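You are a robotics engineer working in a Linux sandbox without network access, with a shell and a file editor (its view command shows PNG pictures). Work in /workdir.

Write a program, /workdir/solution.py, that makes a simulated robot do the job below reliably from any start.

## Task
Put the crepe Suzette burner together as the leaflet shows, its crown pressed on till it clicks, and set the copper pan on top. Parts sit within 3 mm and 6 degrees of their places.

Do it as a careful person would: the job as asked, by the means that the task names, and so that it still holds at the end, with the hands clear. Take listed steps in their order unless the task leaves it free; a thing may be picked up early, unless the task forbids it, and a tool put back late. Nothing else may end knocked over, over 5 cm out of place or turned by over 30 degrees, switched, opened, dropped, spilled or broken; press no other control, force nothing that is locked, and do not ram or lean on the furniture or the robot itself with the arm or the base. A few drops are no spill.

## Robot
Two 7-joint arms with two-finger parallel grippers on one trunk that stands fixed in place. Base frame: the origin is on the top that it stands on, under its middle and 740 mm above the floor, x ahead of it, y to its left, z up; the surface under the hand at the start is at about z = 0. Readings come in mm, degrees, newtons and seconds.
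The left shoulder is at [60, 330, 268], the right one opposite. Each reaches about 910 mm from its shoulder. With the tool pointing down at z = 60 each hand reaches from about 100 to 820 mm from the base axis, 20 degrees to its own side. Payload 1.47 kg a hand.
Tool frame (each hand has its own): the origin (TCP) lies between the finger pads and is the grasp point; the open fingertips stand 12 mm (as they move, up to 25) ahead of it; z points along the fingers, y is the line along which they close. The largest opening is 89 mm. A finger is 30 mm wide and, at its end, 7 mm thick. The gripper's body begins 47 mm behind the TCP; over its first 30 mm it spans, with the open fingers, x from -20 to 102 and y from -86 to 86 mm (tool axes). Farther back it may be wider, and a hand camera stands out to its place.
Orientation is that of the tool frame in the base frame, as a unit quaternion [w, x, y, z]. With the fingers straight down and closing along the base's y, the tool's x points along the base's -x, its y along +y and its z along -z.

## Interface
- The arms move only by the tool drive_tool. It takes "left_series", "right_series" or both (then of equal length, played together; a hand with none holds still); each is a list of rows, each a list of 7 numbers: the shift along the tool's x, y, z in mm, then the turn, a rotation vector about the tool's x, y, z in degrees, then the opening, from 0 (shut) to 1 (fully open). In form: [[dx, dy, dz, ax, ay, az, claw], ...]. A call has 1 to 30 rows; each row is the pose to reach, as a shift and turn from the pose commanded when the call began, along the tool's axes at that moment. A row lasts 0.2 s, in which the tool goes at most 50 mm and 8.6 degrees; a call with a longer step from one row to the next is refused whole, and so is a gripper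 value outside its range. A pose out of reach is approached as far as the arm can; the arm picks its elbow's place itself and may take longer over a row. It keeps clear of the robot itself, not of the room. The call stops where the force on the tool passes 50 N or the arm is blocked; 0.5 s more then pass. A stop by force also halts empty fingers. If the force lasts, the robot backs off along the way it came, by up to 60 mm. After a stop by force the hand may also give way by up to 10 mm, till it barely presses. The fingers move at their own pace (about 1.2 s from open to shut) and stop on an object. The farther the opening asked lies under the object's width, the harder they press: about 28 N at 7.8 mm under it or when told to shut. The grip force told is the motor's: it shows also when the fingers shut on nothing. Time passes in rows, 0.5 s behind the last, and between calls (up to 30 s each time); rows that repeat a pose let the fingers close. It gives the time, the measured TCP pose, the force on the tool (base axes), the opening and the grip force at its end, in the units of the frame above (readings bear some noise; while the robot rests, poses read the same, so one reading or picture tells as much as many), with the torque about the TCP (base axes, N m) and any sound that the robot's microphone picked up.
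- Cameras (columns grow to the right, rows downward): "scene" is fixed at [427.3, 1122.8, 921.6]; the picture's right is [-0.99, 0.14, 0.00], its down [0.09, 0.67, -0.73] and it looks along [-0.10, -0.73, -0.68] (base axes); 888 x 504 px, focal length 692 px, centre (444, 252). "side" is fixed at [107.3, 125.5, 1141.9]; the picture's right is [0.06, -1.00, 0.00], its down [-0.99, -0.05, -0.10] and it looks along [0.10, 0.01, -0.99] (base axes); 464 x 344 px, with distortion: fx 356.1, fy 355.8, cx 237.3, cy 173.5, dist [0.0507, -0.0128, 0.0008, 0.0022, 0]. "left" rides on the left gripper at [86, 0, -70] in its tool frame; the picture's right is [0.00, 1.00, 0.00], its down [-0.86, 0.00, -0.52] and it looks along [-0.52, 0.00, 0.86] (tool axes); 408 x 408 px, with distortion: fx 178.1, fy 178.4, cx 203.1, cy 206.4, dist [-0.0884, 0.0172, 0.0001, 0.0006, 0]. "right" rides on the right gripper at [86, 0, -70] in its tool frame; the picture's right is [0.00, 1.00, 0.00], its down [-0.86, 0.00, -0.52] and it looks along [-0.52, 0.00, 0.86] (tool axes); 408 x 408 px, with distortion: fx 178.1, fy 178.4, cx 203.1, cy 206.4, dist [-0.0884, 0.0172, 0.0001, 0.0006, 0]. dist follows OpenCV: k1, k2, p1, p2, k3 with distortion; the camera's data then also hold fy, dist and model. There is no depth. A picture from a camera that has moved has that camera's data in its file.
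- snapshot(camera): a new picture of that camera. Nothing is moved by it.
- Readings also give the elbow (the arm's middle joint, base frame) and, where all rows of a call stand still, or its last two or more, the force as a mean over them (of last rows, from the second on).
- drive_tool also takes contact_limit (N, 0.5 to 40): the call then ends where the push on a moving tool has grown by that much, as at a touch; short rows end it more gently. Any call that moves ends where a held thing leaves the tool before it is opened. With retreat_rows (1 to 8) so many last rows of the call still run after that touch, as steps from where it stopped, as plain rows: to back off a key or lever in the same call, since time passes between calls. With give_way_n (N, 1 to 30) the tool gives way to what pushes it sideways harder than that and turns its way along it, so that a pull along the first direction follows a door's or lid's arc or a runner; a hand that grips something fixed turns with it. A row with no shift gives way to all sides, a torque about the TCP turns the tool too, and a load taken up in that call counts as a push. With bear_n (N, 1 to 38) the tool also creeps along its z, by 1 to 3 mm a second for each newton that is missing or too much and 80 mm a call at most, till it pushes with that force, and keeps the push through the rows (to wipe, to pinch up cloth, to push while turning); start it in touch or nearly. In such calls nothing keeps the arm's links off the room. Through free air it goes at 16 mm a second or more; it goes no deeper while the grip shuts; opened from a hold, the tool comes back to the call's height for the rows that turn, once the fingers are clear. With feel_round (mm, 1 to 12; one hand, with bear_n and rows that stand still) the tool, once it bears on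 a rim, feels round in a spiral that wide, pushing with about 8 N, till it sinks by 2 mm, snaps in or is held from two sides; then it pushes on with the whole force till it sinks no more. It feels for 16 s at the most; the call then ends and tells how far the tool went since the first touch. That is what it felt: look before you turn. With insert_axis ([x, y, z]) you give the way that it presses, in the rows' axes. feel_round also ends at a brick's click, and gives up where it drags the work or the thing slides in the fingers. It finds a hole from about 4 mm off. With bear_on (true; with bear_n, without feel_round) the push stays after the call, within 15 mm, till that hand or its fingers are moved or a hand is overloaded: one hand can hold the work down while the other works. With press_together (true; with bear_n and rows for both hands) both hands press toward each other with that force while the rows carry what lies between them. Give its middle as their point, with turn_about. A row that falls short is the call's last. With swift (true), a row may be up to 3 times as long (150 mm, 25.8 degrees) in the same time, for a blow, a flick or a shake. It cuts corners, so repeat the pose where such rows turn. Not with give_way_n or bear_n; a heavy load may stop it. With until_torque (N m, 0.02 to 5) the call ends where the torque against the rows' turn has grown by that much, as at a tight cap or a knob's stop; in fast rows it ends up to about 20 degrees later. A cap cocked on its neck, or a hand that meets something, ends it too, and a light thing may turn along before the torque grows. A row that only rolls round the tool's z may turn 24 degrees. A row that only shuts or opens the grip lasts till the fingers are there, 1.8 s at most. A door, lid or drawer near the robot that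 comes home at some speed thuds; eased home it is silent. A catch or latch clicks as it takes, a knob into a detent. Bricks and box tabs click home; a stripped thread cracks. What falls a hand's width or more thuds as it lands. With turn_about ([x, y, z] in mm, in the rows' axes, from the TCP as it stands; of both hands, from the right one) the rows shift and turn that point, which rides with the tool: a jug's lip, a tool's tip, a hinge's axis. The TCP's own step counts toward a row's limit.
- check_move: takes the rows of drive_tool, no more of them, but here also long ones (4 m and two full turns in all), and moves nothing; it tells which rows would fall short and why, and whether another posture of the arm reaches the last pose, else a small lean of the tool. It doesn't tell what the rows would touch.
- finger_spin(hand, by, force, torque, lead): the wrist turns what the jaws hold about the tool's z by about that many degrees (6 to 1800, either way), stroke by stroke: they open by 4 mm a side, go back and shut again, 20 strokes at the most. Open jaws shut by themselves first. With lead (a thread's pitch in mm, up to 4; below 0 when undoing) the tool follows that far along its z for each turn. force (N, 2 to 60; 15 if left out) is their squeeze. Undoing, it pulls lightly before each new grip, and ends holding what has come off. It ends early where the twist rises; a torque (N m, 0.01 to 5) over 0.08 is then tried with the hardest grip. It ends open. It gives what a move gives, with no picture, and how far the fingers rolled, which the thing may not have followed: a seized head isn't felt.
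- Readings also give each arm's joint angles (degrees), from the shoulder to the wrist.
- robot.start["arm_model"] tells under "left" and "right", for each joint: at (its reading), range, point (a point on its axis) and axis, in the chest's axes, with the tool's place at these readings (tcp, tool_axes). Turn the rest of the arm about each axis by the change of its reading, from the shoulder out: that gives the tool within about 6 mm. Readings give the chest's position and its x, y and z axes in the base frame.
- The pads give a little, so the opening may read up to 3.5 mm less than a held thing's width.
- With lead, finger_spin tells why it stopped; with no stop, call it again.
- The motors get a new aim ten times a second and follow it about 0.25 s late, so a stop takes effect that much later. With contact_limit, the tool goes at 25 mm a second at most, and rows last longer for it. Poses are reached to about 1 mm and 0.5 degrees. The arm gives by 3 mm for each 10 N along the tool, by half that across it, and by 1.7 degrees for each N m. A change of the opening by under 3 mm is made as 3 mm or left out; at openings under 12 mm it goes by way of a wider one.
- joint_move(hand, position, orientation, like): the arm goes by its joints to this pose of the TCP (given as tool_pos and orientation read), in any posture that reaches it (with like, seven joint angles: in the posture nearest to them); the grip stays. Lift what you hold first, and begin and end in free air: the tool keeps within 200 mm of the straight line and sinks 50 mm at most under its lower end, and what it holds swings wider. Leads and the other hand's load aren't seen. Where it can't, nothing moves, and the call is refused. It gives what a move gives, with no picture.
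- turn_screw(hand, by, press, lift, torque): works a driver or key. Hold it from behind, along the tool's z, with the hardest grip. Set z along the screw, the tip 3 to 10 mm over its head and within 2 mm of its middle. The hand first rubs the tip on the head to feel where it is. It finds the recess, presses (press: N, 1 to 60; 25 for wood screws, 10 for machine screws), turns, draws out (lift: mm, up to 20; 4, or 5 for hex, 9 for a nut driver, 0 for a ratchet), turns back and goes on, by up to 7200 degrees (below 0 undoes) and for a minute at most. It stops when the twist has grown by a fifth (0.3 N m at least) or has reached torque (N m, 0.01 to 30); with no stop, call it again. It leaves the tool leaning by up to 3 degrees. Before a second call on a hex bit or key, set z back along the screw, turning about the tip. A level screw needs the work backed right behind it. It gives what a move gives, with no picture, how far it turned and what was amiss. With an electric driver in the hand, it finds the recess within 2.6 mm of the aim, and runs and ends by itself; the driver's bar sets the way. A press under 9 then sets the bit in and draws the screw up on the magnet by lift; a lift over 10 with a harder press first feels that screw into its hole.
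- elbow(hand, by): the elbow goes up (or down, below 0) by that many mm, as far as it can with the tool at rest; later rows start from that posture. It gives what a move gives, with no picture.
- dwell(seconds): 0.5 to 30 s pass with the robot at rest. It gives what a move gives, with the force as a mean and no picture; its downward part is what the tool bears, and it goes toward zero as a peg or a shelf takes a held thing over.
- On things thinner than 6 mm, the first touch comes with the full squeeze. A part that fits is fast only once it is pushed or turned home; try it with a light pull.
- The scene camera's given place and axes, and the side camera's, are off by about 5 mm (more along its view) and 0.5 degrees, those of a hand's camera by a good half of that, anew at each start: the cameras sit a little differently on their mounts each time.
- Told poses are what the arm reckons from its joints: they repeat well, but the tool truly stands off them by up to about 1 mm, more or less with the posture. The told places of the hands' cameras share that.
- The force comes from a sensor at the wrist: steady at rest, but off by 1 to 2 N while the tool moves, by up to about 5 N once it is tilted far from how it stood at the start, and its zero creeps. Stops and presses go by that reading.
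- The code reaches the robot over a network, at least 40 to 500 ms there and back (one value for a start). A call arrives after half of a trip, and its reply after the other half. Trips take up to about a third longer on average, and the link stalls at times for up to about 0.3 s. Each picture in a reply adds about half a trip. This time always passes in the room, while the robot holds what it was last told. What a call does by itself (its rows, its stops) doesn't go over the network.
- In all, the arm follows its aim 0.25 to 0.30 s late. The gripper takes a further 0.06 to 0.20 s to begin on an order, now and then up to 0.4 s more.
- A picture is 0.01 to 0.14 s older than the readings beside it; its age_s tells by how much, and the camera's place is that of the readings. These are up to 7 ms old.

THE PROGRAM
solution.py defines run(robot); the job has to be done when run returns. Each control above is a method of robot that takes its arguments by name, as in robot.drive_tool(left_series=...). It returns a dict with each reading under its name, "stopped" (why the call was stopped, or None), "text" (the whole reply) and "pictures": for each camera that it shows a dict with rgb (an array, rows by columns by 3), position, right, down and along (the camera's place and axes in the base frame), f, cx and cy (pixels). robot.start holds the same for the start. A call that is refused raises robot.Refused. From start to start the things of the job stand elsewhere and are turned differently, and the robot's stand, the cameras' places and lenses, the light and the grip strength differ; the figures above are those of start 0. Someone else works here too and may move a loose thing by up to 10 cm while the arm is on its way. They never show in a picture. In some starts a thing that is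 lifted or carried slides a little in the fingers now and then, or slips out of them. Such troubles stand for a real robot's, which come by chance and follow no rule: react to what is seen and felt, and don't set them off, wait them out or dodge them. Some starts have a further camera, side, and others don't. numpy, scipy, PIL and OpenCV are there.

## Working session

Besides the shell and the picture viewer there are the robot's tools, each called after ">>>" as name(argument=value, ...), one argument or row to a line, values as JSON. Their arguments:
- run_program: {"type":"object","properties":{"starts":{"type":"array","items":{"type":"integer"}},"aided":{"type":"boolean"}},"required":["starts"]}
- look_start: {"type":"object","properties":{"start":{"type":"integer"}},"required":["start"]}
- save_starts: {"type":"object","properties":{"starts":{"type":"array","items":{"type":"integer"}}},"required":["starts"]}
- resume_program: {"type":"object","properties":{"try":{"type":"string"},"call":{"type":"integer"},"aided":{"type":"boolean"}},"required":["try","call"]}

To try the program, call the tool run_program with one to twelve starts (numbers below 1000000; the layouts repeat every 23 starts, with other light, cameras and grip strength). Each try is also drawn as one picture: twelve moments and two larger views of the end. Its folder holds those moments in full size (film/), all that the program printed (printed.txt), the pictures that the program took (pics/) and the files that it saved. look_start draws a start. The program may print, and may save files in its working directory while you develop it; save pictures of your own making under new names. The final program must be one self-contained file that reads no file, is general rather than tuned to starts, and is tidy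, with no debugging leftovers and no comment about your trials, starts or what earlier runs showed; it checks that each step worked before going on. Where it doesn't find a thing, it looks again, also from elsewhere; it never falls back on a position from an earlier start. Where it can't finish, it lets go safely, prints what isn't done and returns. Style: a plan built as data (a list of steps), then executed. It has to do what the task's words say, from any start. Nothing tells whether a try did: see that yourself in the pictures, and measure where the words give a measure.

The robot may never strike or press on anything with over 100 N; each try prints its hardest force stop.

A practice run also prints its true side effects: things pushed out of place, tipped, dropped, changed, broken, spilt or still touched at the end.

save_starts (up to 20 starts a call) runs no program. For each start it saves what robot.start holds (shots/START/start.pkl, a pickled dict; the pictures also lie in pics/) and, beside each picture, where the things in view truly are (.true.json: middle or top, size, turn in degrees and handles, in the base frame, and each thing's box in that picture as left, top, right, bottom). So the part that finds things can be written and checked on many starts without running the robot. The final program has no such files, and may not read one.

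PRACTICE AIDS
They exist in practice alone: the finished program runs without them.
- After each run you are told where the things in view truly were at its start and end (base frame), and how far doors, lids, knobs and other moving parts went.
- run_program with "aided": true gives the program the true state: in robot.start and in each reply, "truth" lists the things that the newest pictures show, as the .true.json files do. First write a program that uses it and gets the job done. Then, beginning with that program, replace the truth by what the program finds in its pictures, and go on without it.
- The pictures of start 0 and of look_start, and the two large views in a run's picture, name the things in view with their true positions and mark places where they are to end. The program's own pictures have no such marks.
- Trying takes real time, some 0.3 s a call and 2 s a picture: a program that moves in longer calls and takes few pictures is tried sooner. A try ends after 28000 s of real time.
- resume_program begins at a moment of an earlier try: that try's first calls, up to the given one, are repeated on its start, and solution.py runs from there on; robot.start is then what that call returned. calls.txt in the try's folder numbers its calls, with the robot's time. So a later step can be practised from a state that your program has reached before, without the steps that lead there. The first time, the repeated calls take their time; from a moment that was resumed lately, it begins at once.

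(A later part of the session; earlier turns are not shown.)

```bash
cd /workdir && cat src/a_geom.py src/b_arm.py src/c_parts.py
```

```text
from dataclasses import dataclass, replace
from functools import cached_property
from typing import Callable

import cv2
import numpy as np
from scipy.fft import fft2, ifft2, next_fast_len
from scipy.optimize import least_squares
from scipy.sparse.csgraph import dijkstra
from scipy.spatial.transform import Rotation

# ----------------------------------------------------------------------------
# Geometry. Lengths are in mm, angles in degrees, poses are 4 x 4 matrices.
# ----------------------------------------------------------------------------

X, Y, Z = 0, 1, 2


def spin(axis, degrees):
    """Rotation matrices about one coordinate axis."""
    angle = np.radians(np.asarray(degrees, float))
    i, j = ((1, 2), (2, 0), (0, 1))[axis]
    matrix = np.zeros(angle.shape + (3, 3))
    matrix[..., axis, axis] = 1
    matrix[..., i, i] = matrix[..., j, j] = np.cos(angle)
    matrix[..., j, i] = np.sin(angle)
    matrix[..., i, j] = -np.sin(angle)
    return matrix


def frame(position=(0, 0, 0), rotation=np.eye(3)):
    pose = np.zeros(np.shape(position)[:-1] + (4, 4))
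    pose[..., :3, :3], pose[..., :3, 3], pose[..., 3, 3] = rotation, position, 1
    return pose


def shift(x=0.0, y=0.0, z=0.0):
    return frame((x, y, z))


def turn(axis, degrees):
    return frame(rotation=spin(axis, degrees))


def upright(x, y, z=0.0, yaw=0.0):
    return frame((x, y, z), spin(Z, yaw))


def inverse(pose):
    return frame(-pose[:3, :3].T @ pose[:3, 3], pose[:3, :3].T)


def carry(pose, points):
    return np.asarray(points, float) @ pose[:3, :3].T + pose[:3, 3]


def from_twist(twist):
    """The pose for a shift and a rotation vector."""
    return frame(twist[..., :3], Rotation.from_rotvec(twist[..., 3:], degrees=True).as_matrix())


def to_twist(pose):
    return np.r_[pose[:3, 3], Rotation.from_matrix(pose[:3, :3]).as_rotvec(degrees=True)]


def wrap(degrees, period=360):
    return (np.asarray(degrees) + period / 2) % period - period / 2


def heading(vector):
    return float(np.degrees(np.arctan2(vector[1], vector[0])))


def yaw_of(pose):
    return heading(pose[:3, X])


def lean_of(pose):
    return float(np.degrees(np.arccos(np.clip(pose[Z, Z], -1, 1))))


def length(vectors):
    return np.linalg.norm(vectors, axis=-1)


def between(values, low, high):
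    return (values > low) & (values < high)


@dataclass
class Block:
    """A box with rounded upright edges that stands on its pose; a cylinder is all rounding."""

    pose: np.ndarray
    height: float
    radius: float = 0.0
    half_x: float = 0.0
    half_y: float = 0.0
    bore: float = 0.0
    trust: float = 1.0       # gaps count so many times over where the block's place is known closely
    least: float = -np.inf   # no gap counts as less, for a place that is only better avoided

    def placed(self, pose, trust=1.0):
        return replace(self, pose=pose @ self.pose, trust=trust)

    def distance(self, points):
        x, y, z = np.moveaxis((points - self.pose[:3, 3]) @ self.pose[:3, :3], -1, 0)
        beside = corner_distance(abs(x) - self.half_x, abs(y) - self.half_y) - self.radius
        if self.bore:
            beside = np.maximum(beside, self.bore - np.hypot(x, y))
        return corner_distance(beside, np.maximum(-z, z - self.height))

    def balls(self):
        """Balls (x, y, z, radius) that roughly fill a block that is no wider than long."""
        radius = self.radius + self.half_y
        inset = min(radius / 2, self.height / 2)
        return placed_balls(self.pose, np.array([
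            (x, 0, z, radius) for x in np.arange(-self.half_x, self.half_x + 1, 22.0)
            for z in np.arange(inset, self.height - inset + 1, 20.0)]))


def placed_balls(pose, balls):
    return np.c_[carry(pose, balls[:, :3]), balls[:, 3]]


def corner_distance(a, b):
    """Signed distance from the quadrant in which both a and b are negative."""
    return np.hypot(np.maximum(a, 0), np.maximum(b, 0)) + np.minimum(np.maximum(a, b), 0)


# ----------------------------------------------------------------------------
# The arms: kinematics, bulk and paths through free air
# ----------------------------------------------------------------------------

UPPER_ARM = np.array([52.5, 0, 293.0])
FOREARM = np.array([-77.5, 0, 342.5])
WRIST_TO_TCP = np.array([-76.0, 0, 247.0])
FINGERS_DOWN = frame(rotation=np.diag([-1.0, 1, -1]))
CAMERA = shift(86, 0, -70) @ turn(Y, -31.15) @ turn(Z, 90)
FULL_GAP = 89.0
JOINT_WEIGHT = np.array([1, 1, 0.7, 0.8, 0.5, 0.5, 0.2])
PATH_MARGIN = 25.0      # kept from everything on the way
OWN_MARGIN = 5.0        # added where an arm comes near itself
FINGERTIP_GRACE = 18.0  # fingertips may come this much nearer to the table

# Balls (link, x, y, z, radius) that cover the left arm; the right one is its mirror image.
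LINK_BALLS = np.array([
    (1, 0, -60, 0, 60), (1, 0, -52, 70, 60), (1, 0, -15, 130, 58), (1, 0, 0, 190, 55),
    (2, 25, 0, 245, 55), (2, 52, 0, 293, 58),
    (3, 0, 72, 0, 60), (3, -62, 70, 45, 62), (3, -77, 30, 110, 60), (3, -77, 0, 170, 52),
    (4, 0, 20, -120, 50), (4, 0, 55, -60, 46), (4, 0, 55, 0, 50),
    (5, 0, 0, 0, 50), (5, -76, 0, -5, 52), (5, -76, 0, 40, 48), (5, -76, 0, 85, 48)])
UPPER_BALLS, LOWER_BALLS = slice(0, 4), slice(10, None)

# The pole that stands between the arms.
POLE = [Block(shift(), 50, radius=52), Block(shift(), 110, radius=25),
        Block(shift(-20, 0, 83), 28, radius=20, half_x=77, half_y=13),
        Block(shift(0, 0, 105) @ turn(Y, -15.3), 760, radius=24),
        Block(shift(-60, 0, 780), 200, radius=60, half_x=130)]


def finger_reach(gap):
    """How far the fingertips stand ahead of the TCP at this opening."""
    return np.sqrt(55**2 - (gap / 2 - 8.9) ** 2) - 30


def gripper_balls(gap):
    """Balls (x, y, z, radius) in the tool frame that cover the gripper and its camera."""
    y, z = gap / 2, finger_reach(gap)
    finger = [(x, y + 4, z - back, 5) for x in (-10, 0, 10) for back in (5, 15, 25)]
    finger += [(x, y + 10, z - 36, 10) for x in (-6, 6)]
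    linkage = [(0, y + 18, z - 48, 16), (0, y + 25, z - 61, 19), (0, y / 2 + 32, -72, 22)]
    side = np.array(finger + linkage + [(0, 33, -68, 29), (0, 24, -100, 37), (0, 48, -155, 15)])
    middle = [(0, 0, -68, 29), (0, 0, -135, 45), (-40, 0, -90, 22), (-40, 0, -112, 22),
              (98, 0, -82, 22), (72, 0, -100, 13), (50, 0, -116, 13)]
    return np.vstack([side, side * (1, -1, 1, 1), middle])


class Arm:
    """The geometry of one arm. Joint angles come singly or as rows."""

    def __init__(self, name, start):
        model = start["arm_model"][name]
        self.shoulder = np.add(start["chest position"], model["point"][0])
        self.side = np.sign(self.shoulder[Y])
        self.sense = np.where(np.arange(7) % 2, 1, model["axis"][0][Z])
        self.low, self.high = np.array(model["range"]).T
        foot = shift(*self.shoulder[:2])
        self.column = [Block(foot, 20, radius=64), Block(foot, 325, radius=52),
                       Block(foot @ shift(-60), 90, radius=10, half_x=30, half_y=25)]
        self.shoulder_room = Block(foot @ shift(z=205), 200, radius=120, least=8)

    def links(self, joints):
        """The place and the axes of each link; the last one is the tool."""
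        angles = np.asarray(joints, float) * self.sense
        place = np.broadcast_to(self.shoulder, angles.shape[:-1] + (3,))
        axes, links = np.eye(3), []
        for index, offset in enumerate((None, None, None, UPPER_ARM, FOREARM, None, WRIST_TO_TCP)):
            if offset is not None:
                place = place + axes @ offset
            axes = axes @ spin(Y if index % 2 else Z, angles[..., index] + 180 * (index == 6))
            links.append((place, axes))
        return links

    def tool(self, joints):
        return frame(*self.links(joints)[-1])

    def balls(self, joints, tool_balls):
        """Centres and radii of the balls that cover the arm and what rides on its tool."""
        links = self.links(joints)
        groups = [LINK_BALLS[LINK_BALLS[:, 0] == index, 1:4] * (1, self.side, 1) for index in range(6)]
        centres = [place[..., None, :] + group @ np.swapaxes(axes, -1, -2)
                   for (place, axes), group in zip(links, groups + [tool_balls[:, :3]])]
        return np.concatenate(centres, -2), np.r_[LINK_BALLS[:, 4], tool_balls[:, 3]]

    def clearance(self, joints, tool_balls, room):
        """The least gap between the arm and the table, the room's blocks or itself."""
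        centres, radii = self.balls(joints, tool_balls)
        gaps = centres[..., Z] - radii + np.where(radii <= 10, FINGERTIP_GRACE, 0)
        for block in room:
            gaps = np.minimum(gaps, np.maximum((block.distance(centres) - radii) * block.trust, block.least))
        lower = centres[..., LOWER_BALLS, :]
        own = length(lower[..., None, :] - centres[..., None, UPPER_BALLS, :]) - radii[UPPER_BALLS]
        own = np.min([own.min(-1)] + [block.distance(lower) for block in self.column], 0)
        gaps[..., LOWER_BALLS] = np.minimum(gaps[..., LOWER_BALLS], own - radii[LOWER_BALLS] - OWN_MARGIN)
        return gaps.min(-1)

    def postures(self, pose):
        """Joint angles that put the tool there, sampled along the elbow's free swing."""
        axes = pose[:3, :3] * (-1, -1, 1)
        away = axes.T @ (pose[:3, 3] - self.shoulder)
        j7 = wrap(heading((-away[X], away[Y])) + np.arange(-180, 180, 3.0))
        wrist_axes = axes @ spin(Z, -j7)
        span = pose[:3, 3] - wrist_axes @ WRIST_TO_TCP - self.shoulder
        upper, fore = length(UPPER_ARM), length(FOREARM)
        with np.errstate(invalid="ignore"):
            j4 = np.degrees(np.arccos((length(span) ** 2 - upper**2 - fore**2) / (2 * upper * fore))
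                            + np.arctan2(*UPPER_ARM[::2]) - np.arctan2(*FOREARM[::2]))
            by_elbow = spin(Y, -j4) @ UPPER_ARM + FOREARM
            by_wrist = np.einsum("nji,nj->ni", wrist_axes, span)
            roll = np.degrees(np.arcsin(-by_wrist[:, Y] / by_elbow[:, X]))
        found = []
        for j5 in (roll, wrap(180 - roll)):
            j6 = wrap(np.degrees(np.arctan2(by_elbow[:, X] * np.cos(np.radians(j5)), by_elbow[:, Z])
                                 - np.arctan2(by_wrist[:, X], by_wrist[:, Z])))
            ball = wrist_axes @ spin(Y, -j6) @ spin(Z, -j5) @ spin(Y, -j4)
            for way in (1, -1):
                j1 = np.degrees(np.arctan2(way * ball[:, 1, 2], way * ball[:, 0, 2]))
                j2 = np.degrees(way * np.arccos(np.clip(ball[:, 2, 2], -1, 1)))
                j3 = np.degrees(np.arctan2(way * ball[:, 2, 1], -way * ball[:, 2, 0]))
                found.append(np.stack([j1, j2, j3, j4, j5, j6, j7], 1))
        joints = np.concatenate(found) * self.sense
        return joints[between(joints, self.low + 4, self.high - 4).all(1)]

    def strain(self, joints):
        """How awkward postures are: twisted, stretched out or near the joints' ends."""
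        spare = np.minimum(joints - self.low, self.high - joints)
        return ((joints[..., 2] / 45) ** 2 + (joints[..., 4] / 70) ** 2 + (joints[..., 6] / 200) ** 2
                + ((np.maximum(22 - spare, 0) / 10) ** 2).sum(-1)
                + (np.maximum(55 - joints[..., 3], 0) / 15) ** 2)

    def nearest(self, pose, joints):
        """The posture for this pose that lies closest to the given one, if there is any."""
        found = self.postures(pose)
        return found[length((found - joints) * JOINT_WEIGHT).argmin()] if len(found) else None

    def path(self, start, goal, tool_balls, room):
        """Postures to pass through from start to goal in free air, or None."""
        ends = np.array([start, goal])
        at_ends = self.clearance(ends, tool_balls, room)

        def free(joints):
            from_ends = length((joints[:, None] - ends) * JOINT_WEIGHT)
            needed = np.minimum((at_ends - 3 + from_ends).min(1), PATH_MARGIN)
            return self.clearance(joints, tool_balls, room) > needed

        raised = [ends.T @ (1 - share, share) + (0, -back, 0, -out, 0, back + out, 0)
                  for share in (0, 0.5, 1) for back in (0, 10, 22, 40) for out in (-15, 0, 12, 28)]
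        chance = np.random.default_rng(0)
        scattered = chance.choice(raised, 120) + chance.normal(0, 22, (120, 7))
        nodes = np.clip(np.vstack([raised, scattered]), self.low + 8, self.high - 8)
        nodes = np.vstack([ends, nodes[free(nodes)]])
        costs = length((nodes[:, None] - nodes) * JOINT_WEIGHT) + 10
        checked = set()
        while len(checked) < 1500:
            before = dijkstra(costs, indices=1, return_predecessors=True)[1]
            route = [0]
            while route[-1] > 1 or len(route) == 1:
                route.append(before[route[-1]])
            if route[-1] < 0:
                break
            fresh = [leg for leg in zip(route, route[1:]) if leg not in checked]
            if not fresh:
                return list(nodes[route[1:]])
            a, b = fresh[0]
            checked |= {(a, b), (b, a)}
            if not free(np.linspace(nodes[a], nodes[b], int(costs[a, b] / 1.5))).all():
                costs[a, b] = costs[b, a] = 0
        return None


# ----------------------------------------------------------------------------
# The things on the table. Each has its own frame, with z = 0 under its foot.
# ----------------------------------------------------------------------------

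EDGE_STEP = 2.0
EDGE, DARK, WARM, INK = "edge", "dark", "warm", "ink"


def circle(radius, z, x=0.0, y=0.0, arc=(0, 360)):
    """Edge samples: rows of a point and the edge's direction there."""
    count = round(np.radians(arc[1] - arc[0]) * radius / EDGE_STEP)
    angle = np.radians(arc[0] + (np.arange(count) + 0.5) / count * (arc[1] - arc[0]))
    cos, sin = np.cos(angle), np.sin(angle)
    return np.c_[x + radius * cos, y + radius * sin, z + 0 * angle, -sin, cos, 0 * angle]


def line(start, end, step=EDGE_STEP):
    span = np.subtract(end, start, dtype=float)
    count = max(2, round(length(span) / step))
    share = np.arange(1, count + 1)[:, None] / (count + 1)
    return np.c_[start + share * span, np.tile(span / length(span), (count, 1))]


def rings(radii, z, x=0.0, y=0.0):
    return np.vstack([circle(radius, z, x, y) for radius in radii])


def stripes(x0, x1, ys, z):
    return np.vstack([line((x0, y, z), (x1, y, z)) for y in ys])


def plate(outline, half):
    """The edges of a plate with this outline in x and z."""
    sides = [line((a[0], y, a[1]), (b[0], y, b[1])) for a, b in zip(outline, outline[1:]) for y in (-half, half)]
    corners = [line((x, -half, z), (x, half, z), 1.0) for x, z in dict.fromkeys(outline)]
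    return np.vstack(sides + corners)


def box(x0, x1, half, z0, z1):
    return plate([(x0, z0), (x0, z1), (x1, z1), (x1, z0), (x0, z0)], half)


def moved(pose, edges):
    return np.c_[carry(pose, edges[:, :3]), edges[:, 3:] @ pose[:3, :3].T]


@dataclass
class Grasp:
    tool: np.ndarray    # the tool's pose in the part's frame
    width: float
    opening: float
    cost: float
    inset: float = 0.0  # so much of the way in and out goes along the fingers


def pinches(place, width, opening, tilts=(0, 15, -15, 30, -30), cost=0.0):
    """Grasps whose fingertips reach down to `place` and close along its y, upright or leaning."""
    grasps = []
    for tilt in tilts:
        lean = np.sin(np.radians(tilt))
        tool = place @ shift(z=(15 - 20 * abs(lean)) * abs(lean)) @ turn(Y, tilt) @ turn(Z, 180) @ FINGERS_DOWN
        tool = tool @ shift(-20 * lean, 0, -finger_reach(width))
        grasps.append(Grasp(tool, width, opening, cost + abs(tilt) / 12 + (tilt < 0)))
    return grasps


@dataclass(eq=False)
class Shape:
    name: str
    edges: np.ndarray
    solid: Callable      # solid(x, y, z) is true inside the thing
    bulk: list           # blocks that enclose it
    marks: list = ()     # (kind, level samples, weight): what it is known by from afar
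    drums: list = ()     # upright cylinders (radius, bottom, top), whose outline depends on the view
    period: float = 360  # it is the same after a turn by so much; 0 if it is round
    grasps: list = ()
    lookalikes: list = ()  # poses in which it looks nearly the same

    def outline(self, eye):
        """Its edges for an eye at this place in its frame."""
        edges = [self.edges]
        for radius, bottom, top in self.drums:
            if length(eye[:2]) > radius:
                aside = np.degrees(np.arccos(radius / length(eye[:2])))
                upright_edge = line((radius + 0.01, 0, bottom), (radius + 0.01, 0, top))
                edges += [moved(turn(Z, heading(eye) + way * aside), upright_edge) for way in (-1, 1)]
        return np.vstack(edges)


def joined(members):
    """One shape made of several (shape, pose); the first gives it its name."""
    def solid(*coordinates):
        points = np.stack(coordinates, -1)
        return np.any([shape.solid(*np.moveaxis(carry(inverse(pose), points), -1, 0)) for shape, pose in members], 0)

    return replace(members[0][0], solid=solid, edges=np.vstack([moved(pose, shape.edges) for shape, pose in members]))


def base_shape():
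    """The post with its notch stands towards -y."""
    post = [plate([(x * 14.5, 16), (x * 9.6, 71.8)], 7.35) for x in (-1, 1)]
    post.append(plate([(-4.55, 64.8), (4.55, 64.8)], 7.35))
    steps = [circle(*step) for step in ((84.8, 1.8), (84.8, 12), (80.9, 16), (56.1, 16), (53.4, 24),
                                        (31.1, 24), (31.1, 32.2), (27.3, 32.2))]

    def solid(x, y, z):
        r = np.hypot(x, y)
        body = z < np.interp(r, [53.4, 56, 56.05, 80.9, 84.7, 84.75], [24, 22, 16, 16, 12, -99])
        top = np.interp(abs(x), [4.55, 7.6, 9.6, 14.5, 14.6], [64.8, 71.8, 71.8, 16, -99])
        return (z > 1.8) & (body | between(r, 27.3, 31.1) & (z < 32.2) | between(y, -69.8, -55.1) & (z < top))

    return Shape(
        "burner base", np.vstack(steps + [moved(shift(0, -62.45), np.vstack(post))]), solid,
        bulk=[Block(shift(), 16, 85), Block(shift(), 24, 56), Block(shift(), 32, 31, bore=26),
              Block(shift(0, -62.5), 72, half_x=12, half_y=7.5)],
        marks=[(EDGE, circle(84.8, 10), 0.3), (DARK, rings((45, 75), 16), 0.3), (WARM, circle(29, 32), 0.2),
               (WARM, rings((3, 6), 62, 0, -62), 0.1), (WARM, rings((3, 6), 32, 0, -62), 0.1)])


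def cup_shape():
    def solid(x, y, z):
        r = np.hypot(x, y)
        return (r < 25) & between(z, 0, np.where(r > 21.85, 36, 4))

    return Shape(
        "fuel cup", np.vstack([rings((25, 21.85), 36), circle(25, 0), circle(21.85, 4)]), solid,
        bulk=[Block(shift(), 36, 25)],
        marks=[(EDGE, circle(25, 36), 0.4), (EDGE, circle(21.85, 36), 0.6), (EDGE, circle(23, 3), 0.3),
               (WARM, rings((5, 12, 19), 36), -1.0)],
        drums=[(25, 2, 35)], period=0, grasps=pinches(shift(z=12), 50, 70))


def wick_shape():
    def solid(x, y, z):
        return between(z, 0, np.interp(np.hypot(x, y), [5.2, 6.95, 7, 20.9, 21], [54, 51, 26, 26, -99]))

    return Shape(
        "wick block", np.vstack([rings((21, 7), 26), circle(21, 1.5), circle(5.2, 54)]), solid,
        bulk=[Block(shift(), 26, 21), Block(shift(), 54, 7)],
        marks=[(EDGE, circle(21, 26), 0.5), (EDGE, circle(21, 3), 0.3), (WARM, rings((2, 4), 36), 0.25),
               (WARM, rings((2, 4), 46), 0.25), (WARM, rings((17, 26), 26), -0.5)],
        drums=[(21, 3, 25), (7, 27, 51)], period=0, grasps=pinches(shift(z=35), 14, 34))


def crown_shape():
    def solid(x, y, z):
        return between(np.hypot(x, y), 7.8, 29) & between(z, 0, 14)

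    return Shape(
        "burner crown", np.vstack([rings((29, 7.8), 14), circle(29, 0)]), solid,
        bulk=[Block(shift(), 14, 29)],
        marks=[(EDGE, circle(29, 14), 0.5), (EDGE, circle(7.8, 14), 0.15), (WARM, rings((13, 19, 25), 14), 0.45),
               (WARM, rings((39, 45), 14), -0.6)],
        drums=[(29, 1, 13)], period=0, grasps=pinches(shift(z=2.5), 58, 78))


def regulator_shape():
    """The disc lies at the origin and the arm runs along x."""
    edges = [circle(25, z, arc=(10, 350)) for z in (0, 3.1)] + [stripes(26, 83, (-3.7, 3.7), z) for z in (0, 3.1)]
    edges += [circle(2.54, 3.1, *(spin(Z, angle) @ (18.57, 0, 0))[:2]) for angle in range(0, 360, 30)]
    edges += [rings((11.57, 7.64), 11), circle(11.57, 3.1), box(84.1, 119.7, 7.7, 0, 14)]

    def solid(x, y, z):
        r = np.hypot(x, y)
        return ((between(r, 7.64, 25) | between(x, 20, 90) & (abs(y) < 3.7)) & between(z, 0, 3.1)
                | between(r, 7.64, 11.57) & between(z, 0, 11)
                | between(x, 84.1, 119.7) & (abs(y) < 7.7) & between(z, 0, 14))

    grasps = pinches(upright(100, 0, 3, 180), 16, 36) + pinches(upright(100, 0, 3, 0), 16, 36, cost=4)
    for yaw in (0, 45, 135, 180, 225, 315):
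        grasps += pinches(upright(0, 0, 4.8, yaw), 23.1, 40, cost=4)
    return Shape(
        "flame regulator", np.vstack(edges), solid,
        bulk=[Block(shift(), 3, 25), Block(shift(), 11, 11.6), Block(shift(55), 3, half_x=35, half_y=4),
              Block(shift(102), 14, half_x=18, half_y=7.7)],
        marks=[(EDGE, circle(25, 3), 0.35), (EDGE, stripes(28, 82, (-3.7, 3.7), 3), 0.3),
               (EDGE, stripes(86, 118, (-8.5, 8.5), 10), 0.2), (DARK, stripes(88, 116, (-4, 0, 4), 10), 0.4),
               (DARK, stripes(70, 135, (-24, 24), 10), -0.4), (WARM, rings((12, 20), 3), -0.4)],
        grasps=grasps)


NOTCHES = (90, -30, 210)


def guard_shape():
    """The window faces -y, as the base's post does."""
    edges = []
    for radius in (57, 60):
        front = -np.sqrt(radius**2 - 15**2)
        edges += [circle(radius, 0, arc=(-73, 253)), circle(radius, 62, arc=(-103, -77))]
        edges += [line((x, front, 0), (x, front, 62)) for x in (-15, 15)]
        edges += [circle(radius, 84, arc=(angle + 5, angle + 115)) for angle in NOTCHES]
    notch = moved(shift(0, -58.33), plate([(-4.5, 84), (-4.5, 70), (4.5, 70), (4.5, 84)], 1.5))
    edges += [moved(turn(Z, angle + 90), notch) for angle in NOTCHES]

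    def solid(x, y, z):
        in_notch = (abs(wrap(np.degrees(np.arctan2(y, x)) - 90, 120)) < 4.55) & (z > 70)
        in_window = (abs(x) < 15) & (y < 0) & (z < 62)
        return between(np.hypot(x, y), 57, 60) & between(z, 0, 84) & ~in_notch & ~in_window

    grasps = [grasp for angle in NOTCHES for offset in (30, 60, 90) for way in (90, -90)
              for grasp in pinches(turn(Z, angle + offset) @ upright(57.7, 0, 60, way), 5, 26, (0, 15, -15))]
    return Shape(
        "wind guard", np.vstack(edges), solid,
        bulk=[Block(shift(), 84, 60, bore=57)],
        marks=[(EDGE, rings((56.5, 60.5), 84), 0.5), (WARM, circle(58.5, 76), 0.35), (WARM, circle(58.5, 32), 0.35)],
        drums=[(60, 2, 83)], grasps=grasps, lookalikes=[turn(Z, 120), turn(Z, 240)])


def support_shape():
    """The slot that straddles the guard's wall lies at the origin, the tall tip towards x."""
    outline = [(-14.6, 0), (-14.6, 16), (-34.6, 30.3), (-34.6, 42.2), (17.5, 42.2), (22.5, 49),
               (29, 49), (29, 32.3), (14.6, 16), (14.6, 0)]

    def solid(x, y, z):
        top = np.interp(x, [17.5, 22.5], [42.2, 49])
        bottom = np.interp(x, [-34.6, -14.6, -14.5, 14.5, 14.6, 29], [30.3, 16, 0, 0, 16, 32.3])
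        return (abs(y) < 3.95) & between(x, -34.6, 29) & between(z, bottom, top)

    grasps = pinches(upright(21, 0, 24, 180), 8, 22) + pinches(upright(-22, 0, 25, 0), 8, 22, cost=0.5)
    grasps += [grasp for yaw in (0, 180) for grasp in pinches(upright(0, 0, 33, yaw), 8, 22, cost=4)]
    return Shape(
        "pan support", plate(outline, 4), solid,
        bulk=[Block(shift(-3, 0, 16), 30, half_x=32, half_y=4), Block(shift(), 16, half_x=15, half_y=4)],
        grasps=grasps, lookalikes=[shift(-5) @ turn(Z, 180)])


SLOTS = [shift(0, y, 4) for y in (-45, 0, 45)]


def rack_shape():
    def solid(x, y, z):
        return (abs(x) < 30) & (abs(y) < 65) & between(z, 0, 16)

    edges = box(-30, 30, 65, 0, 16)
    return Shape(
        "slotted block", edges, solid,
        bulk=[Block(shift(), 16, half_x=30, half_y=65)],
        marks=[(EDGE, edges[edges[:, Z] == 16], 0.6), (WARM, stripes(-26, 26, (-59, -22, 22, 59), 16), 0.6),
               (WARM, stripes(-26, 26, (-80, 80), 16), -0.3), (DARK, stripes(-24, 24, (-45, 0, 45), 38), 0.2),
               (DARK, stripes(-60, 60, (-90, 90), 16), -0.2)],
        period=180)


def pan_shape():
    """The bowl lies at the origin and the handle runs along x."""
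    handle = [(91, 23), (112, 35), (200, 43), (200, 34.6), (112, 26.6), (95, 17)]

    def solid(x, y, z):
        r = np.hypot(x, y)
        return ((r < 89.8) & between(z - np.interp(r, [69, 89.8], [2, 27]), -3, -0.2)
                | (abs(y) < 7.4) & between(x, 89, 200)
                & between(z - np.interp(x, [91, 112, 200], [23, 35, 43]), -8.4, 0))

    on_wall = shift(78.6, 0, 12.9) @ turn(Y, 39.8)
    grasps = [replace(grasp, inset=32) for angle in range(30, 331, 15) for way in (90, -90) for grasp in
              pinches(turn(Z, angle) @ on_wall @ turn(Z, way), 3, 16, [0], abs(np.sin(np.radians(angle))))]
    return Shape(
        "copper pan", np.vstack([circle(89.8, 27), circle(69, 2), plate(handle, 7.4)]), solid,
        bulk=[Block(shift(), 28, 90), Block(shift(145, 0, 20), 24, half_x=55, half_y=7.4)],
        marks=[(EDGE, circle(89.8, 26), 0.45), (EDGE, circle(69, 3), 0.3),
               (WARM, stripes(105, 195, (-3, 3), 36), 0.35)],
        grasps=grasps)


def leaflet_shape():
    """A board that leans back towards y, with three rows of drawings on it and a wall behind it."""
    sheet = shift(0, -94) @ turn(X, 62.5)

    def printed(middles, half, up):
        return moved(sheet, np.vstack([line((x - half, up, 0), (x + half, up, 0), 4) for x in middles]))

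    def solid(x, y, z):
        return (abs(x) < 210) & (y < 45) & between(z, 0, (y + 93) * 1.9)

    rules = [printed([0], 205, up) for up in (0, 90, 178, 265, 297)]
    columns = [moved(sheet, line((x, 92, 0), (x, 265, 0), 4)) for x in (-210, -100, 0, 100, 210)]
    wall = Block(shift(0, 610), 2000, half_x=3000, half_y=500)
    odds_and_ends = Block(shift(0, 50), 140, half_x=3000, half_y=70, least=8)
    drawings, paper = (-150, -50, 50, 145), (-100, 0, 100)
    return Shape(
        "leaflet", np.vstack(rules + columns), solid,
        bulk=[Block(sheet @ shift(0, 150, -100), 102, half_x=212, half_y=152), wall, odds_and_ends],
        marks=[(INK, printed(drawings, 22, 195), 0.35), (INK, printed(paper, 12, 228), -0.3),
               (INK, printed(drawings, 20, 114), 0.35), (INK, printed(paper, 16, 114), -0.35),
               (INK, printed((-117, 82), 20, 40), 0.3), (INK, printed((-178, -45, 0, 25), 18, 40), -0.35)])


BASE, CUP, WICK, CROWN, REGULATOR = base_shape(), cup_shape(), wick_shape(), crown_shape(), regulator_shape()
GUARD, SUPPORT, RACK, PAN = guard_shape(), support_shape(), rack_shape(), pan_shape()
LEAFLET = leaflet_shape()
```

```bash
cd /workdir && cat src/d_vision.py src/e_reach.py
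```

```text
# ----------------------------------------------------------------------------
# Seeing: things are picked out on charts of the table, then fitted by their edges
# ----------------------------------------------------------------------------

FAR = 1e5


def edge_tensor(image, blur):
    """The products of the colour gradients, as three channels."""
    smooth = cv2.GaussianBlur(image, (0, 0), blur)
    dx, dy = (cv2.Sobel(smooth, -1, *order, scale=0.125) for order in ((1, 0), (0, 1)))
    return np.dstack([(dx * dx).mean(2), (dx * dy).mean(2), (dy * dy).mean(2)])


def sample(image, places, how=cv2.INTER_LINEAR):
    return cv2.remap(image, places.astype(np.float32), None, how)


def edge_field(tensor, faint, spread):
    """Thinned edges as two channels, the cosine and sine of twice their direction."""
    doubled = tensor[..., 2] - tensor[..., 0] - 2j * tensor[..., 1]
    strength = np.sqrt(abs(doubled))
    across = np.exp(0.5j * np.angle(-doubled))
    places, step = np.dstack(np.indices(strength.shape)[::-1]), np.dstack([across.real, across.imag])
    crest = (strength >= sample(strength, places + step)) & (strength > sample(strength, places - step))
    field = crest * doubled / (abs(doubled) + faint**2)
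    field = cv2.GaussianBlur(np.dstack([field.real, field.imag]).astype(np.float32), (0, 0), spread)
    return field * (2.3 * spread)


def doubled_direction(directions):
    x, y = np.moveaxis(directions, -1, 0)[:2]
    return np.stack([x * x - y * y, 2 * x * y], -1) / (x * x + y * y + 1e-12)[..., None]


def gripper_solid(gap):
    def solid(x, y, z):
        back, aside = finger_reach(gap) + 2 - z, abs(y) - gap / 2
        finger = (abs(x) < 17) & between(back, 0, 90) & between(aside, -1, np.interp(back, [25, 60], [11, 44]))
        links = (abs(x) < 17) & (back > 48) & between(aside, -14, 0)
        return finger | links | (abs(x) < 30) & (abs(y) < 62) & between(z, -140, -38)
    return solid


def camera_pose(picture):
    axes = Rotation.from_matrix(np.c_[picture["right"], picture["down"], picture["along"]])
    return frame(picture["position"], axes.as_matrix())


class View:
    """One picture, with its camera and with the parts of the robot that are in its way."""

    def __init__(self, picture, mount, robot_balls, tool=None, gap=FULL_GAP):
        self.rgb = picture["rgb"].astype(np.float32)
        self.told = camera_pose(picture)
        self.pose = self.told @ mount
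        self.focal = np.array([picture["f"], picture.get("fy", picture["f"])])
        self.centre = np.array([picture["cx"], picture["cy"]])
        self.distortion = picture.get("dist", np.zeros(5))
        self.tool = tool
        self.screens = [] if tool is None else [(tool, gripper_solid(gap))]
        self.depth = self.clear_depth(robot_balls)
        if tool is not None:
            robot_balls = np.vstack([robot_balls, placed_balls(tool, gripper_balls(gap)[:-3])])
        self.open = np.float32(self.clear_depth(robot_balls) == FAR)
        doubled = cv2.resize(self.rgb, None, fx=2, fy=2, interpolation=cv2.INTER_CUBIC)
        self.tensor = edge_tensor(doubled, 1.0) * 4

    @cached_property
    def fields(self):
        """Edges blurred widely and narrowly, at twice the picture's size."""
        return [edge_field(self.tensor, 3.0, spread) for spread in (5.0, 2.0)]

    @cached_property
    def tints(self):
        """How dark and how warm in colour each pixel is beside the table."""
        pixels = self.rgb[self.open > 0]
        low, high = np.percentile(pixels.sum(1), (55, 92))
        table = np.median(pixels[between(pixels.sum(1), low - 1, high + 1)], 0)
        relative = (cv2.GaussianBlur(self.rgb, (0, 0), 0.6) + 6) / (table + 6)
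        warm = np.clip((np.log(relative[..., 0] / relative[..., 2]) - 0.25) / 0.3, 0, 1)
        return {DARK: np.clip((0.62 - relative.mean(2)) / 0.2, 0, 1) * (1 - warm), WARM: warm}

    def pixels(self, points):
        """Where points, given in the camera's frame, lie in the picture."""
        flat = np.clip(points[..., :2] / np.maximum(points[..., 2:], 1), -2.5, 2.5)
        k1, k2, p1, p2, k3 = self.distortion
        r2 = (flat**2).sum(-1, keepdims=True)
        bent = flat * (1 + r2 * (k1 + r2 * (k2 + r2 * k3)) + 2 * (flat @ (p2, p1))[..., None]) + r2 * (p2, p1)
        return bent * self.focal + self.centre

    def project(self, poses, edges):
        """The pixels of edge samples, and the step in pixels from one sample to the next."""
        axes = np.swapaxes(poses[..., :3, :3], -1, -2)
        points = edges[:, :3] @ axes + poses[..., None, :3, 3]
        pixels = self.pixels(points)
        return pixels, (self.pixels(points + 0.1 * EDGE_STEP * edges[:, 3:] @ axes) - pixels) * 10

    def clear_depth(self, balls):
        """How far each pixel sees before it meets one of these balls."""
        depth = np.full(self.rgb.shape[:2], FAR, np.float32)
        centres = carry(inverse(self.pose), balls[:, :3])
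        around = circle(6, 0)[:, :3] / 6
        for index in np.argsort(-length(centres)):
            centre, radius = centres[index], balls[index, 3]
            if centre[Z] > 0.7 * radius:
                rim = self.pixels(around @ np.linalg.svd(centre[None])[2][::-1] * radius + centre)
                cv2.fillConvexPoly(depth, cv2.convexHull(rim.round().astype(np.int32)), length(centre))
        return np.pad(depth[3:-3, 3:-3], 3)

    def visible(self, shape, pose, screens):
        """The edges of a shape at this pose that neither it nor anything else hides."""
        eye = self.pose[:3, 3]
        edges = shape.outline(carry(inverse(pose), eye))
        pixels, steps = self.project(inverse(self.pose) @ pose, edges)
        in_front = length(carry(pose, edges[:, :3]) - eye) < sample(self.depth, pixels[None], cv2.INTER_NEAREST)[0]
        edges = edges[in_front & (length(steps) > 0.15)]
        for place, solid in [(pose, shape.solid), *self.screens, *screens]:
            points = carry(inverse(place) @ pose, edges[:, :3])
            rays = carry(inverse(place), eye) - points
            reach = length(rays)[:, None]
            share = np.minimum(np.linspace(1.5, min(reach.max(initial=2), 330), 170) / reach, 1)
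            inside = solid(*(points.T[..., None] + rays.T[..., None] * share).astype(np.float32))
            edges = edges[~inside.any(1)]
        return edges

    def seek(self, pixels, normals, reach):
        """How far along each normal the picture has an edge, and how distinct it is."""
        offsets = np.arange(-reach, reach + 0.01, 0.25)
        places = (pixels[:, None] + offsets[:, None] * normals[:, None]) * 2 + 0.5
        xx, xy, yy = np.moveaxis(sample(self.tensor, places, cv2.INTER_CUBIC), -1, 0)
        a, b = normals[:, :1], normals[:, 1:]
        across = np.sqrt(np.maximum(xx * a * a + 2 * xy * a * b + yy * b * b, 0))
        along = np.sqrt(np.maximum(xx + yy - across**2, 0))[:, 1:-1]
        before, here, after = across[:, :-2], across[:, 1:-1], across[:, 2:]
        crest = (here > before) & (here >= after) & (here > 2.5) & (here > 2 * along)
        merit = crest * np.sqrt(here) * np.exp(-2 * (offsets[1:-1] / reach) ** 2)
        best = np.arange(len(pixels)), merit.argmax(1)
        bend = np.minimum(before[best] - 2 * here[best] + after[best], -1e-6)
        between_samples = np.clip(0.125 * (before[best] - after[best]) / bend, -0.25, 0.25)
        return offsets[1:-1][best[1]] + between_samples, crest[best] * np.minimum(here[best] / 10, 1)


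def adjust(sights, seen_from, spread, reaches=(3, 2, 1.5, 1.25)):
    """Fit some numbers so that edges meet the pictures; also tell how much of each sight then does.

    A sight is a view with the edges that show in it. seen_from(view, numbers) gives their pose
    in that camera, and spread how far from zero the numbers may be expected.
    """
    numbers, nudges = np.zeros(len(spread)), np.eye(len(spread)) * 0.01
    for reach in reaches:
        rows = []
        for view, edges in sights:
            poses = np.array([seen_from(view, numbers + nudge) for nudge in [0, *nudges]])
            pixels, steps = view.project(poses, edges)
            normals = steps[0, :, ::-1] * (1, -1) / length(steps[0])[:, None]
            offsets, distinct = view.seek(pixels[0], normals, reach)
            slopes = ((pixels[1:] - pixels[0]) * normals).sum(-1).T / 0.01
            rows.append((slopes, offsets, distinct, np.minimum(length(steps[0]) / 2, 1)))
        slopes, offsets, distinct, _ = map(np.concatenate, zip(*rows))
        worth = np.concatenate([extent / (1 + extent.sum() / 60) for *_, extent in rows])
        change, prior = np.zeros(len(spread)), np.diag(1 / np.square(spread))
        for _ in range(5):
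            weights = worth * distinct / (0.2 + (offsets - slopes @ change) ** 2 * (1.6 / reach) ** 2)
            weighted = slopes.T * weights
            change = np.linalg.solve(weighted @ slopes + prior, weighted @ offsets - prior @ numbers)
        numbers = numbers + change
    tallies = [(extent @ ((distinct > 0) & (abs(offsets - slopes @ change) < 0.6)), extent.sum())
               for slopes, offsets, distinct, extent in rows]
    return numbers, np.array(tallies)


def agreement(sights, poses, sharp):
    """How well the edges of the sights lie on edges in the pictures, for each of many poses."""
    total, extent = np.zeros(len(poses)), 10.0
    for view, edges in sights:
        pixels, steps = view.project(inverse(view.pose) @ poses, edges[::1 + len(edges) // 300])
        field = sample(view.fields[sharp], pixels * 2 + 0.5)
        weights = np.minimum(length(steps[0]) / 2, 1)
        total += np.minimum((field * doubled_direction(steps)).sum(-1), 1) @ weights
        extent += weights.sum()
    return total / extent


@dataclass
class Fit:
    pose: np.ndarray
    score: float   # the share of its visible edges that the pictures bear out
    extent: float  # how much of its edges is visible, in pairs of pixels


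def sights_of(shape, pose, views, screens):
    sights = [(view, view.visible(shape, pose, screens)) for view in views]
    return [sight for sight in sights if len(sight[1]) > 3]


def fit(shape, pose, views, spread, screens=(), pivot=None, hunt=True):
    """Fit a shape's pose. It may be off by about `spread`, a twist about the pivot frame."""
    pivot = pose if pivot is None else pivot
    spread = np.maximum(spread, 0.01)
    local = inverse(pivot) @ pose
    sights = sights_of(shape, pose, views, screens)
    if sights and hunt:
        best, chance = np.zeros(6), np.random.default_rng(0)
        for scale, sharp in ((1, 0), (0.5, 0), (0.3, 1), (0.12, 1)):
            twists = best + np.vstack([np.zeros(6), chance.normal(0, scale * spread, (300, 6))])
            merit = agreement(sights, pivot @ from_twist(twists) @ local, sharp)
            best = twists[(merit - 0.004 * length(twists / spread) ** 2).argmax()]
        local = from_twist(best) @ local
        sights = sights_of(shape, pivot @ local, views, screens)
    if not sights:
        return Fit(pose, 0.0, 0.0)
    twist, tallies = adjust(sights, lambda view, twist: inverse(view.pose) @ pivot @ from_twist(twist) @ local,
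                            spread, (2, 1.5, 1.25, 1.25))
    matched, extent = tallies.sum(0)
    return Fit(pivot @ from_twist(twist) @ local, matched / (extent + 3), extent)


def best_turn(shape, pose, views, screens):
    """The pose, turned about its own upright to where the shape's edges agree best."""
    coarse = [pose @ turn(Z, yaw) for yaw in range(0, 360, 30)]
    fine = frame(np.zeros((15, 3)), spin(Z, np.arange(-14, 15, 2)))
    merits = [agreement(sights_of(shape, middle, views, screens), middle @ fine, 0) for middle in coarse]
    i, j = np.unravel_index(np.argmax(merits), np.shape(merits))
    return coarse[i] @ fine[j]


def mounting(shape, views, poses, screens):
    """How a hand's camera truly sits, from the poses that one thing seemed to have in its views."""
    spread = np.array([3, 3, 3, 0.4, 0.4, 0.4, 8, 8, 0.5, 0.1, 0.1, 4])
    sights = [(view, view.visible(shape, pose, screens)) for view, pose in zip(views, poses)]

    def seen_from(view, numbers):
        return inverse(view.told @ from_twist(numbers[:6])) @ stand @ from_twist(numbers[6:])

    def misfit(numbers):
        return np.concatenate([numbers / spread] + [
            np.subtract(*view.project(np.array([seen_from(view, numbers), inverse(view.pose) @ pose]),
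                                      edges[::10])[0]).ravel() for (view, edges), pose in zip(sights, poses)])

    stand = upright(*poses[-1][:2, 3], 0, yaw_of(poses[-1]))
    rough = least_squares(misfit, np.zeros(12)).x
    rest, tallies = adjust(sights, lambda view, numbers: seen_from(view, rough + numbers), spread)
    return from_twist((rough + rest)[:6]), stand @ from_twist((rough + rest)[6:]), min(np.divide(*tallies.T))


class Chart:
    """What some views show of a stretch of the table, mapped from above at any height."""

    def __init__(self, views, low, high, cell=2.0):
        self.views, self.cell, self.spectra = views, cell, {}
        counts = [next_fast_len(int(span / cell)) for span in np.subtract(high, low)]
        self.places = np.dstack(np.indices(counts[::-1])[::-1]) * cell + low

    def spectrum(self, kind, z):
        """The evidence for edges or for a tint at this height, ready for correlating."""
        if (kind, z) not in self.spectra:
            total, weights = 0, 0.01
            for view in self.views:
                points = carry(inverse(view.pose), np.dstack([self.places, np.full(self.places.shape[:2], z)]))
                pixels = view.pixels(points)
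                footprint = (length(points) / view.focal[0]) ** 2 * length(points) / abs(view.pose[Z, 3] - z)
                weight = sample(view.open, pixels) / footprint
                if kind == EDGE:
                    tensor = edge_tensor(sample(view.rgb, pixels, cv2.INTER_CUBIC), 0.7)
                    evidence = edge_field(tensor, self.cell * 0.8, 1.0) @ np.complex64([1, 1j])
                elif kind == INK:
                    grey = cv2.blur(sample(view.rgb.mean(2), pixels), (3, 3)) + 20
                    paper = cv2.morphologyEx(grey, cv2.MORPH_CLOSE, np.ones((round(100 / self.cell),) * 2))
                    evidence = np.clip((0.88 - grey / paper) / 0.15, 0, 1)
                else:
                    evidence = sample(view.tints[kind], pixels)
                total, weights = total + weight * evidence, weights + weight
            self.spectra[kind, z] = fft2((total / weights).astype(np.complex64))
        return self.spectra[kind, z]

    def likeness(self, shape, yaw):
        """How much each place looks like the shape's marks, turned by yaw."""
        total = 0
        for kind, samples, weight in shape.marks:
            samples = moved(turn(Z, yaw), samples)
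            stencil = np.zeros(self.places.shape[:2], np.complex64)
            columns, rows = np.round(samples[:, :2] / self.cell).astype(int).T
            values = doubled_direction(samples[:, 3:]) @ (1, 1j) if kind == EDGE else 1
            np.add.at(stencil, (rows, columns), values * weight / len(samples))
            total = total + self.spectrum(kind, round(samples[0, Z])) * fft2(stencil).conj()
        return ifft2(total).real

    def candidates(self, shape, allowed, count):
        """The likeliest poses of a shape among the allowed places, with their likeness."""
        best, best_yaw = np.full(allowed.shape, -1.0), np.zeros(allowed.shape)
        for yaw in np.arange(0, shape.period, 4.5) if shape.period and shape is not GUARD else [0]:
            likeness = self.likeness(shape, yaw)
            best_yaw[likeness > best] = yaw
            best = np.maximum(best, likeness)
        best, found = np.where(allowed, best, -1), []
        for _ in range(count):
            peak = np.unravel_index(best.argmax(), best.shape)
            found.append((upright(*self.places[peak], 0, best_yaw[peak]), best[peak]))
            best[length(self.places - self.places[peak]) < 20] = -1
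        return found


# ----------------------------------------------------------------------------
# Choosing how an arm takes a part and sets it down
# ----------------------------------------------------------------------------

@dataclass
class Stance:
    cost: float
    tool: np.ndarray    # the tool's pose at the foot of an upright stroke
    joints: np.ndarray  # the posture at its top


def crowding(clearance):
    return np.where(clearance < 3, np.inf, (np.maximum(22 - clearance, 0) / 8) ** 2)


def stance(arm, tool, rise, balls, room, limit=np.inf, like=None):
    """The best way to work an upright stroke that ends at this pose, if one costs less than limit."""
    options = arm.postures(tool)
    costs = arm.strain(options)
    if like is not None:
        costs = costs + length((options - like) * JOINT_WEIGHT) / 60
    order = np.argsort(costs)[:60:2]
    order = order[costs[order] < limit]
    if not len(order):
        return None
    costs = costs[order] + crowding(arm.clearance(options[order], balls, room))
    if costs.min() >= limit:
        return None
    stroke = [options[order[costs.argmin()]]]
    for height in np.linspace(0, rise, 4)[1:]:
        joints = arm.nearest(shift(z=height) @ tool, stroke[-1])
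        if joints is None or abs(joints - stroke[-1]).max() > 28:
            return None
        stroke.append(joints)
    stroke = np.array(stroke)
    cost = max(costs.min(), (arm.strain(stroke) + crowding(arm.clearance(stroke, balls, room))).max())
    return Stance(cost, tool, stroke[-1]) if cost < limit else None


def best_stance(arm, tools, rise, balls, room, limit=np.inf, like=None):
    best = None
    for tool in tools:
        best = stance(arm, tool, rise, balls, room, best.cost if best else limit, like) or best
    return best


def turns_of(shape, pose):
    """All the poses that come to the same for this shape."""
    return [pose @ turn(Z, yaw) for yaw in np.arange(0, 360, shape.period or 15)]
```

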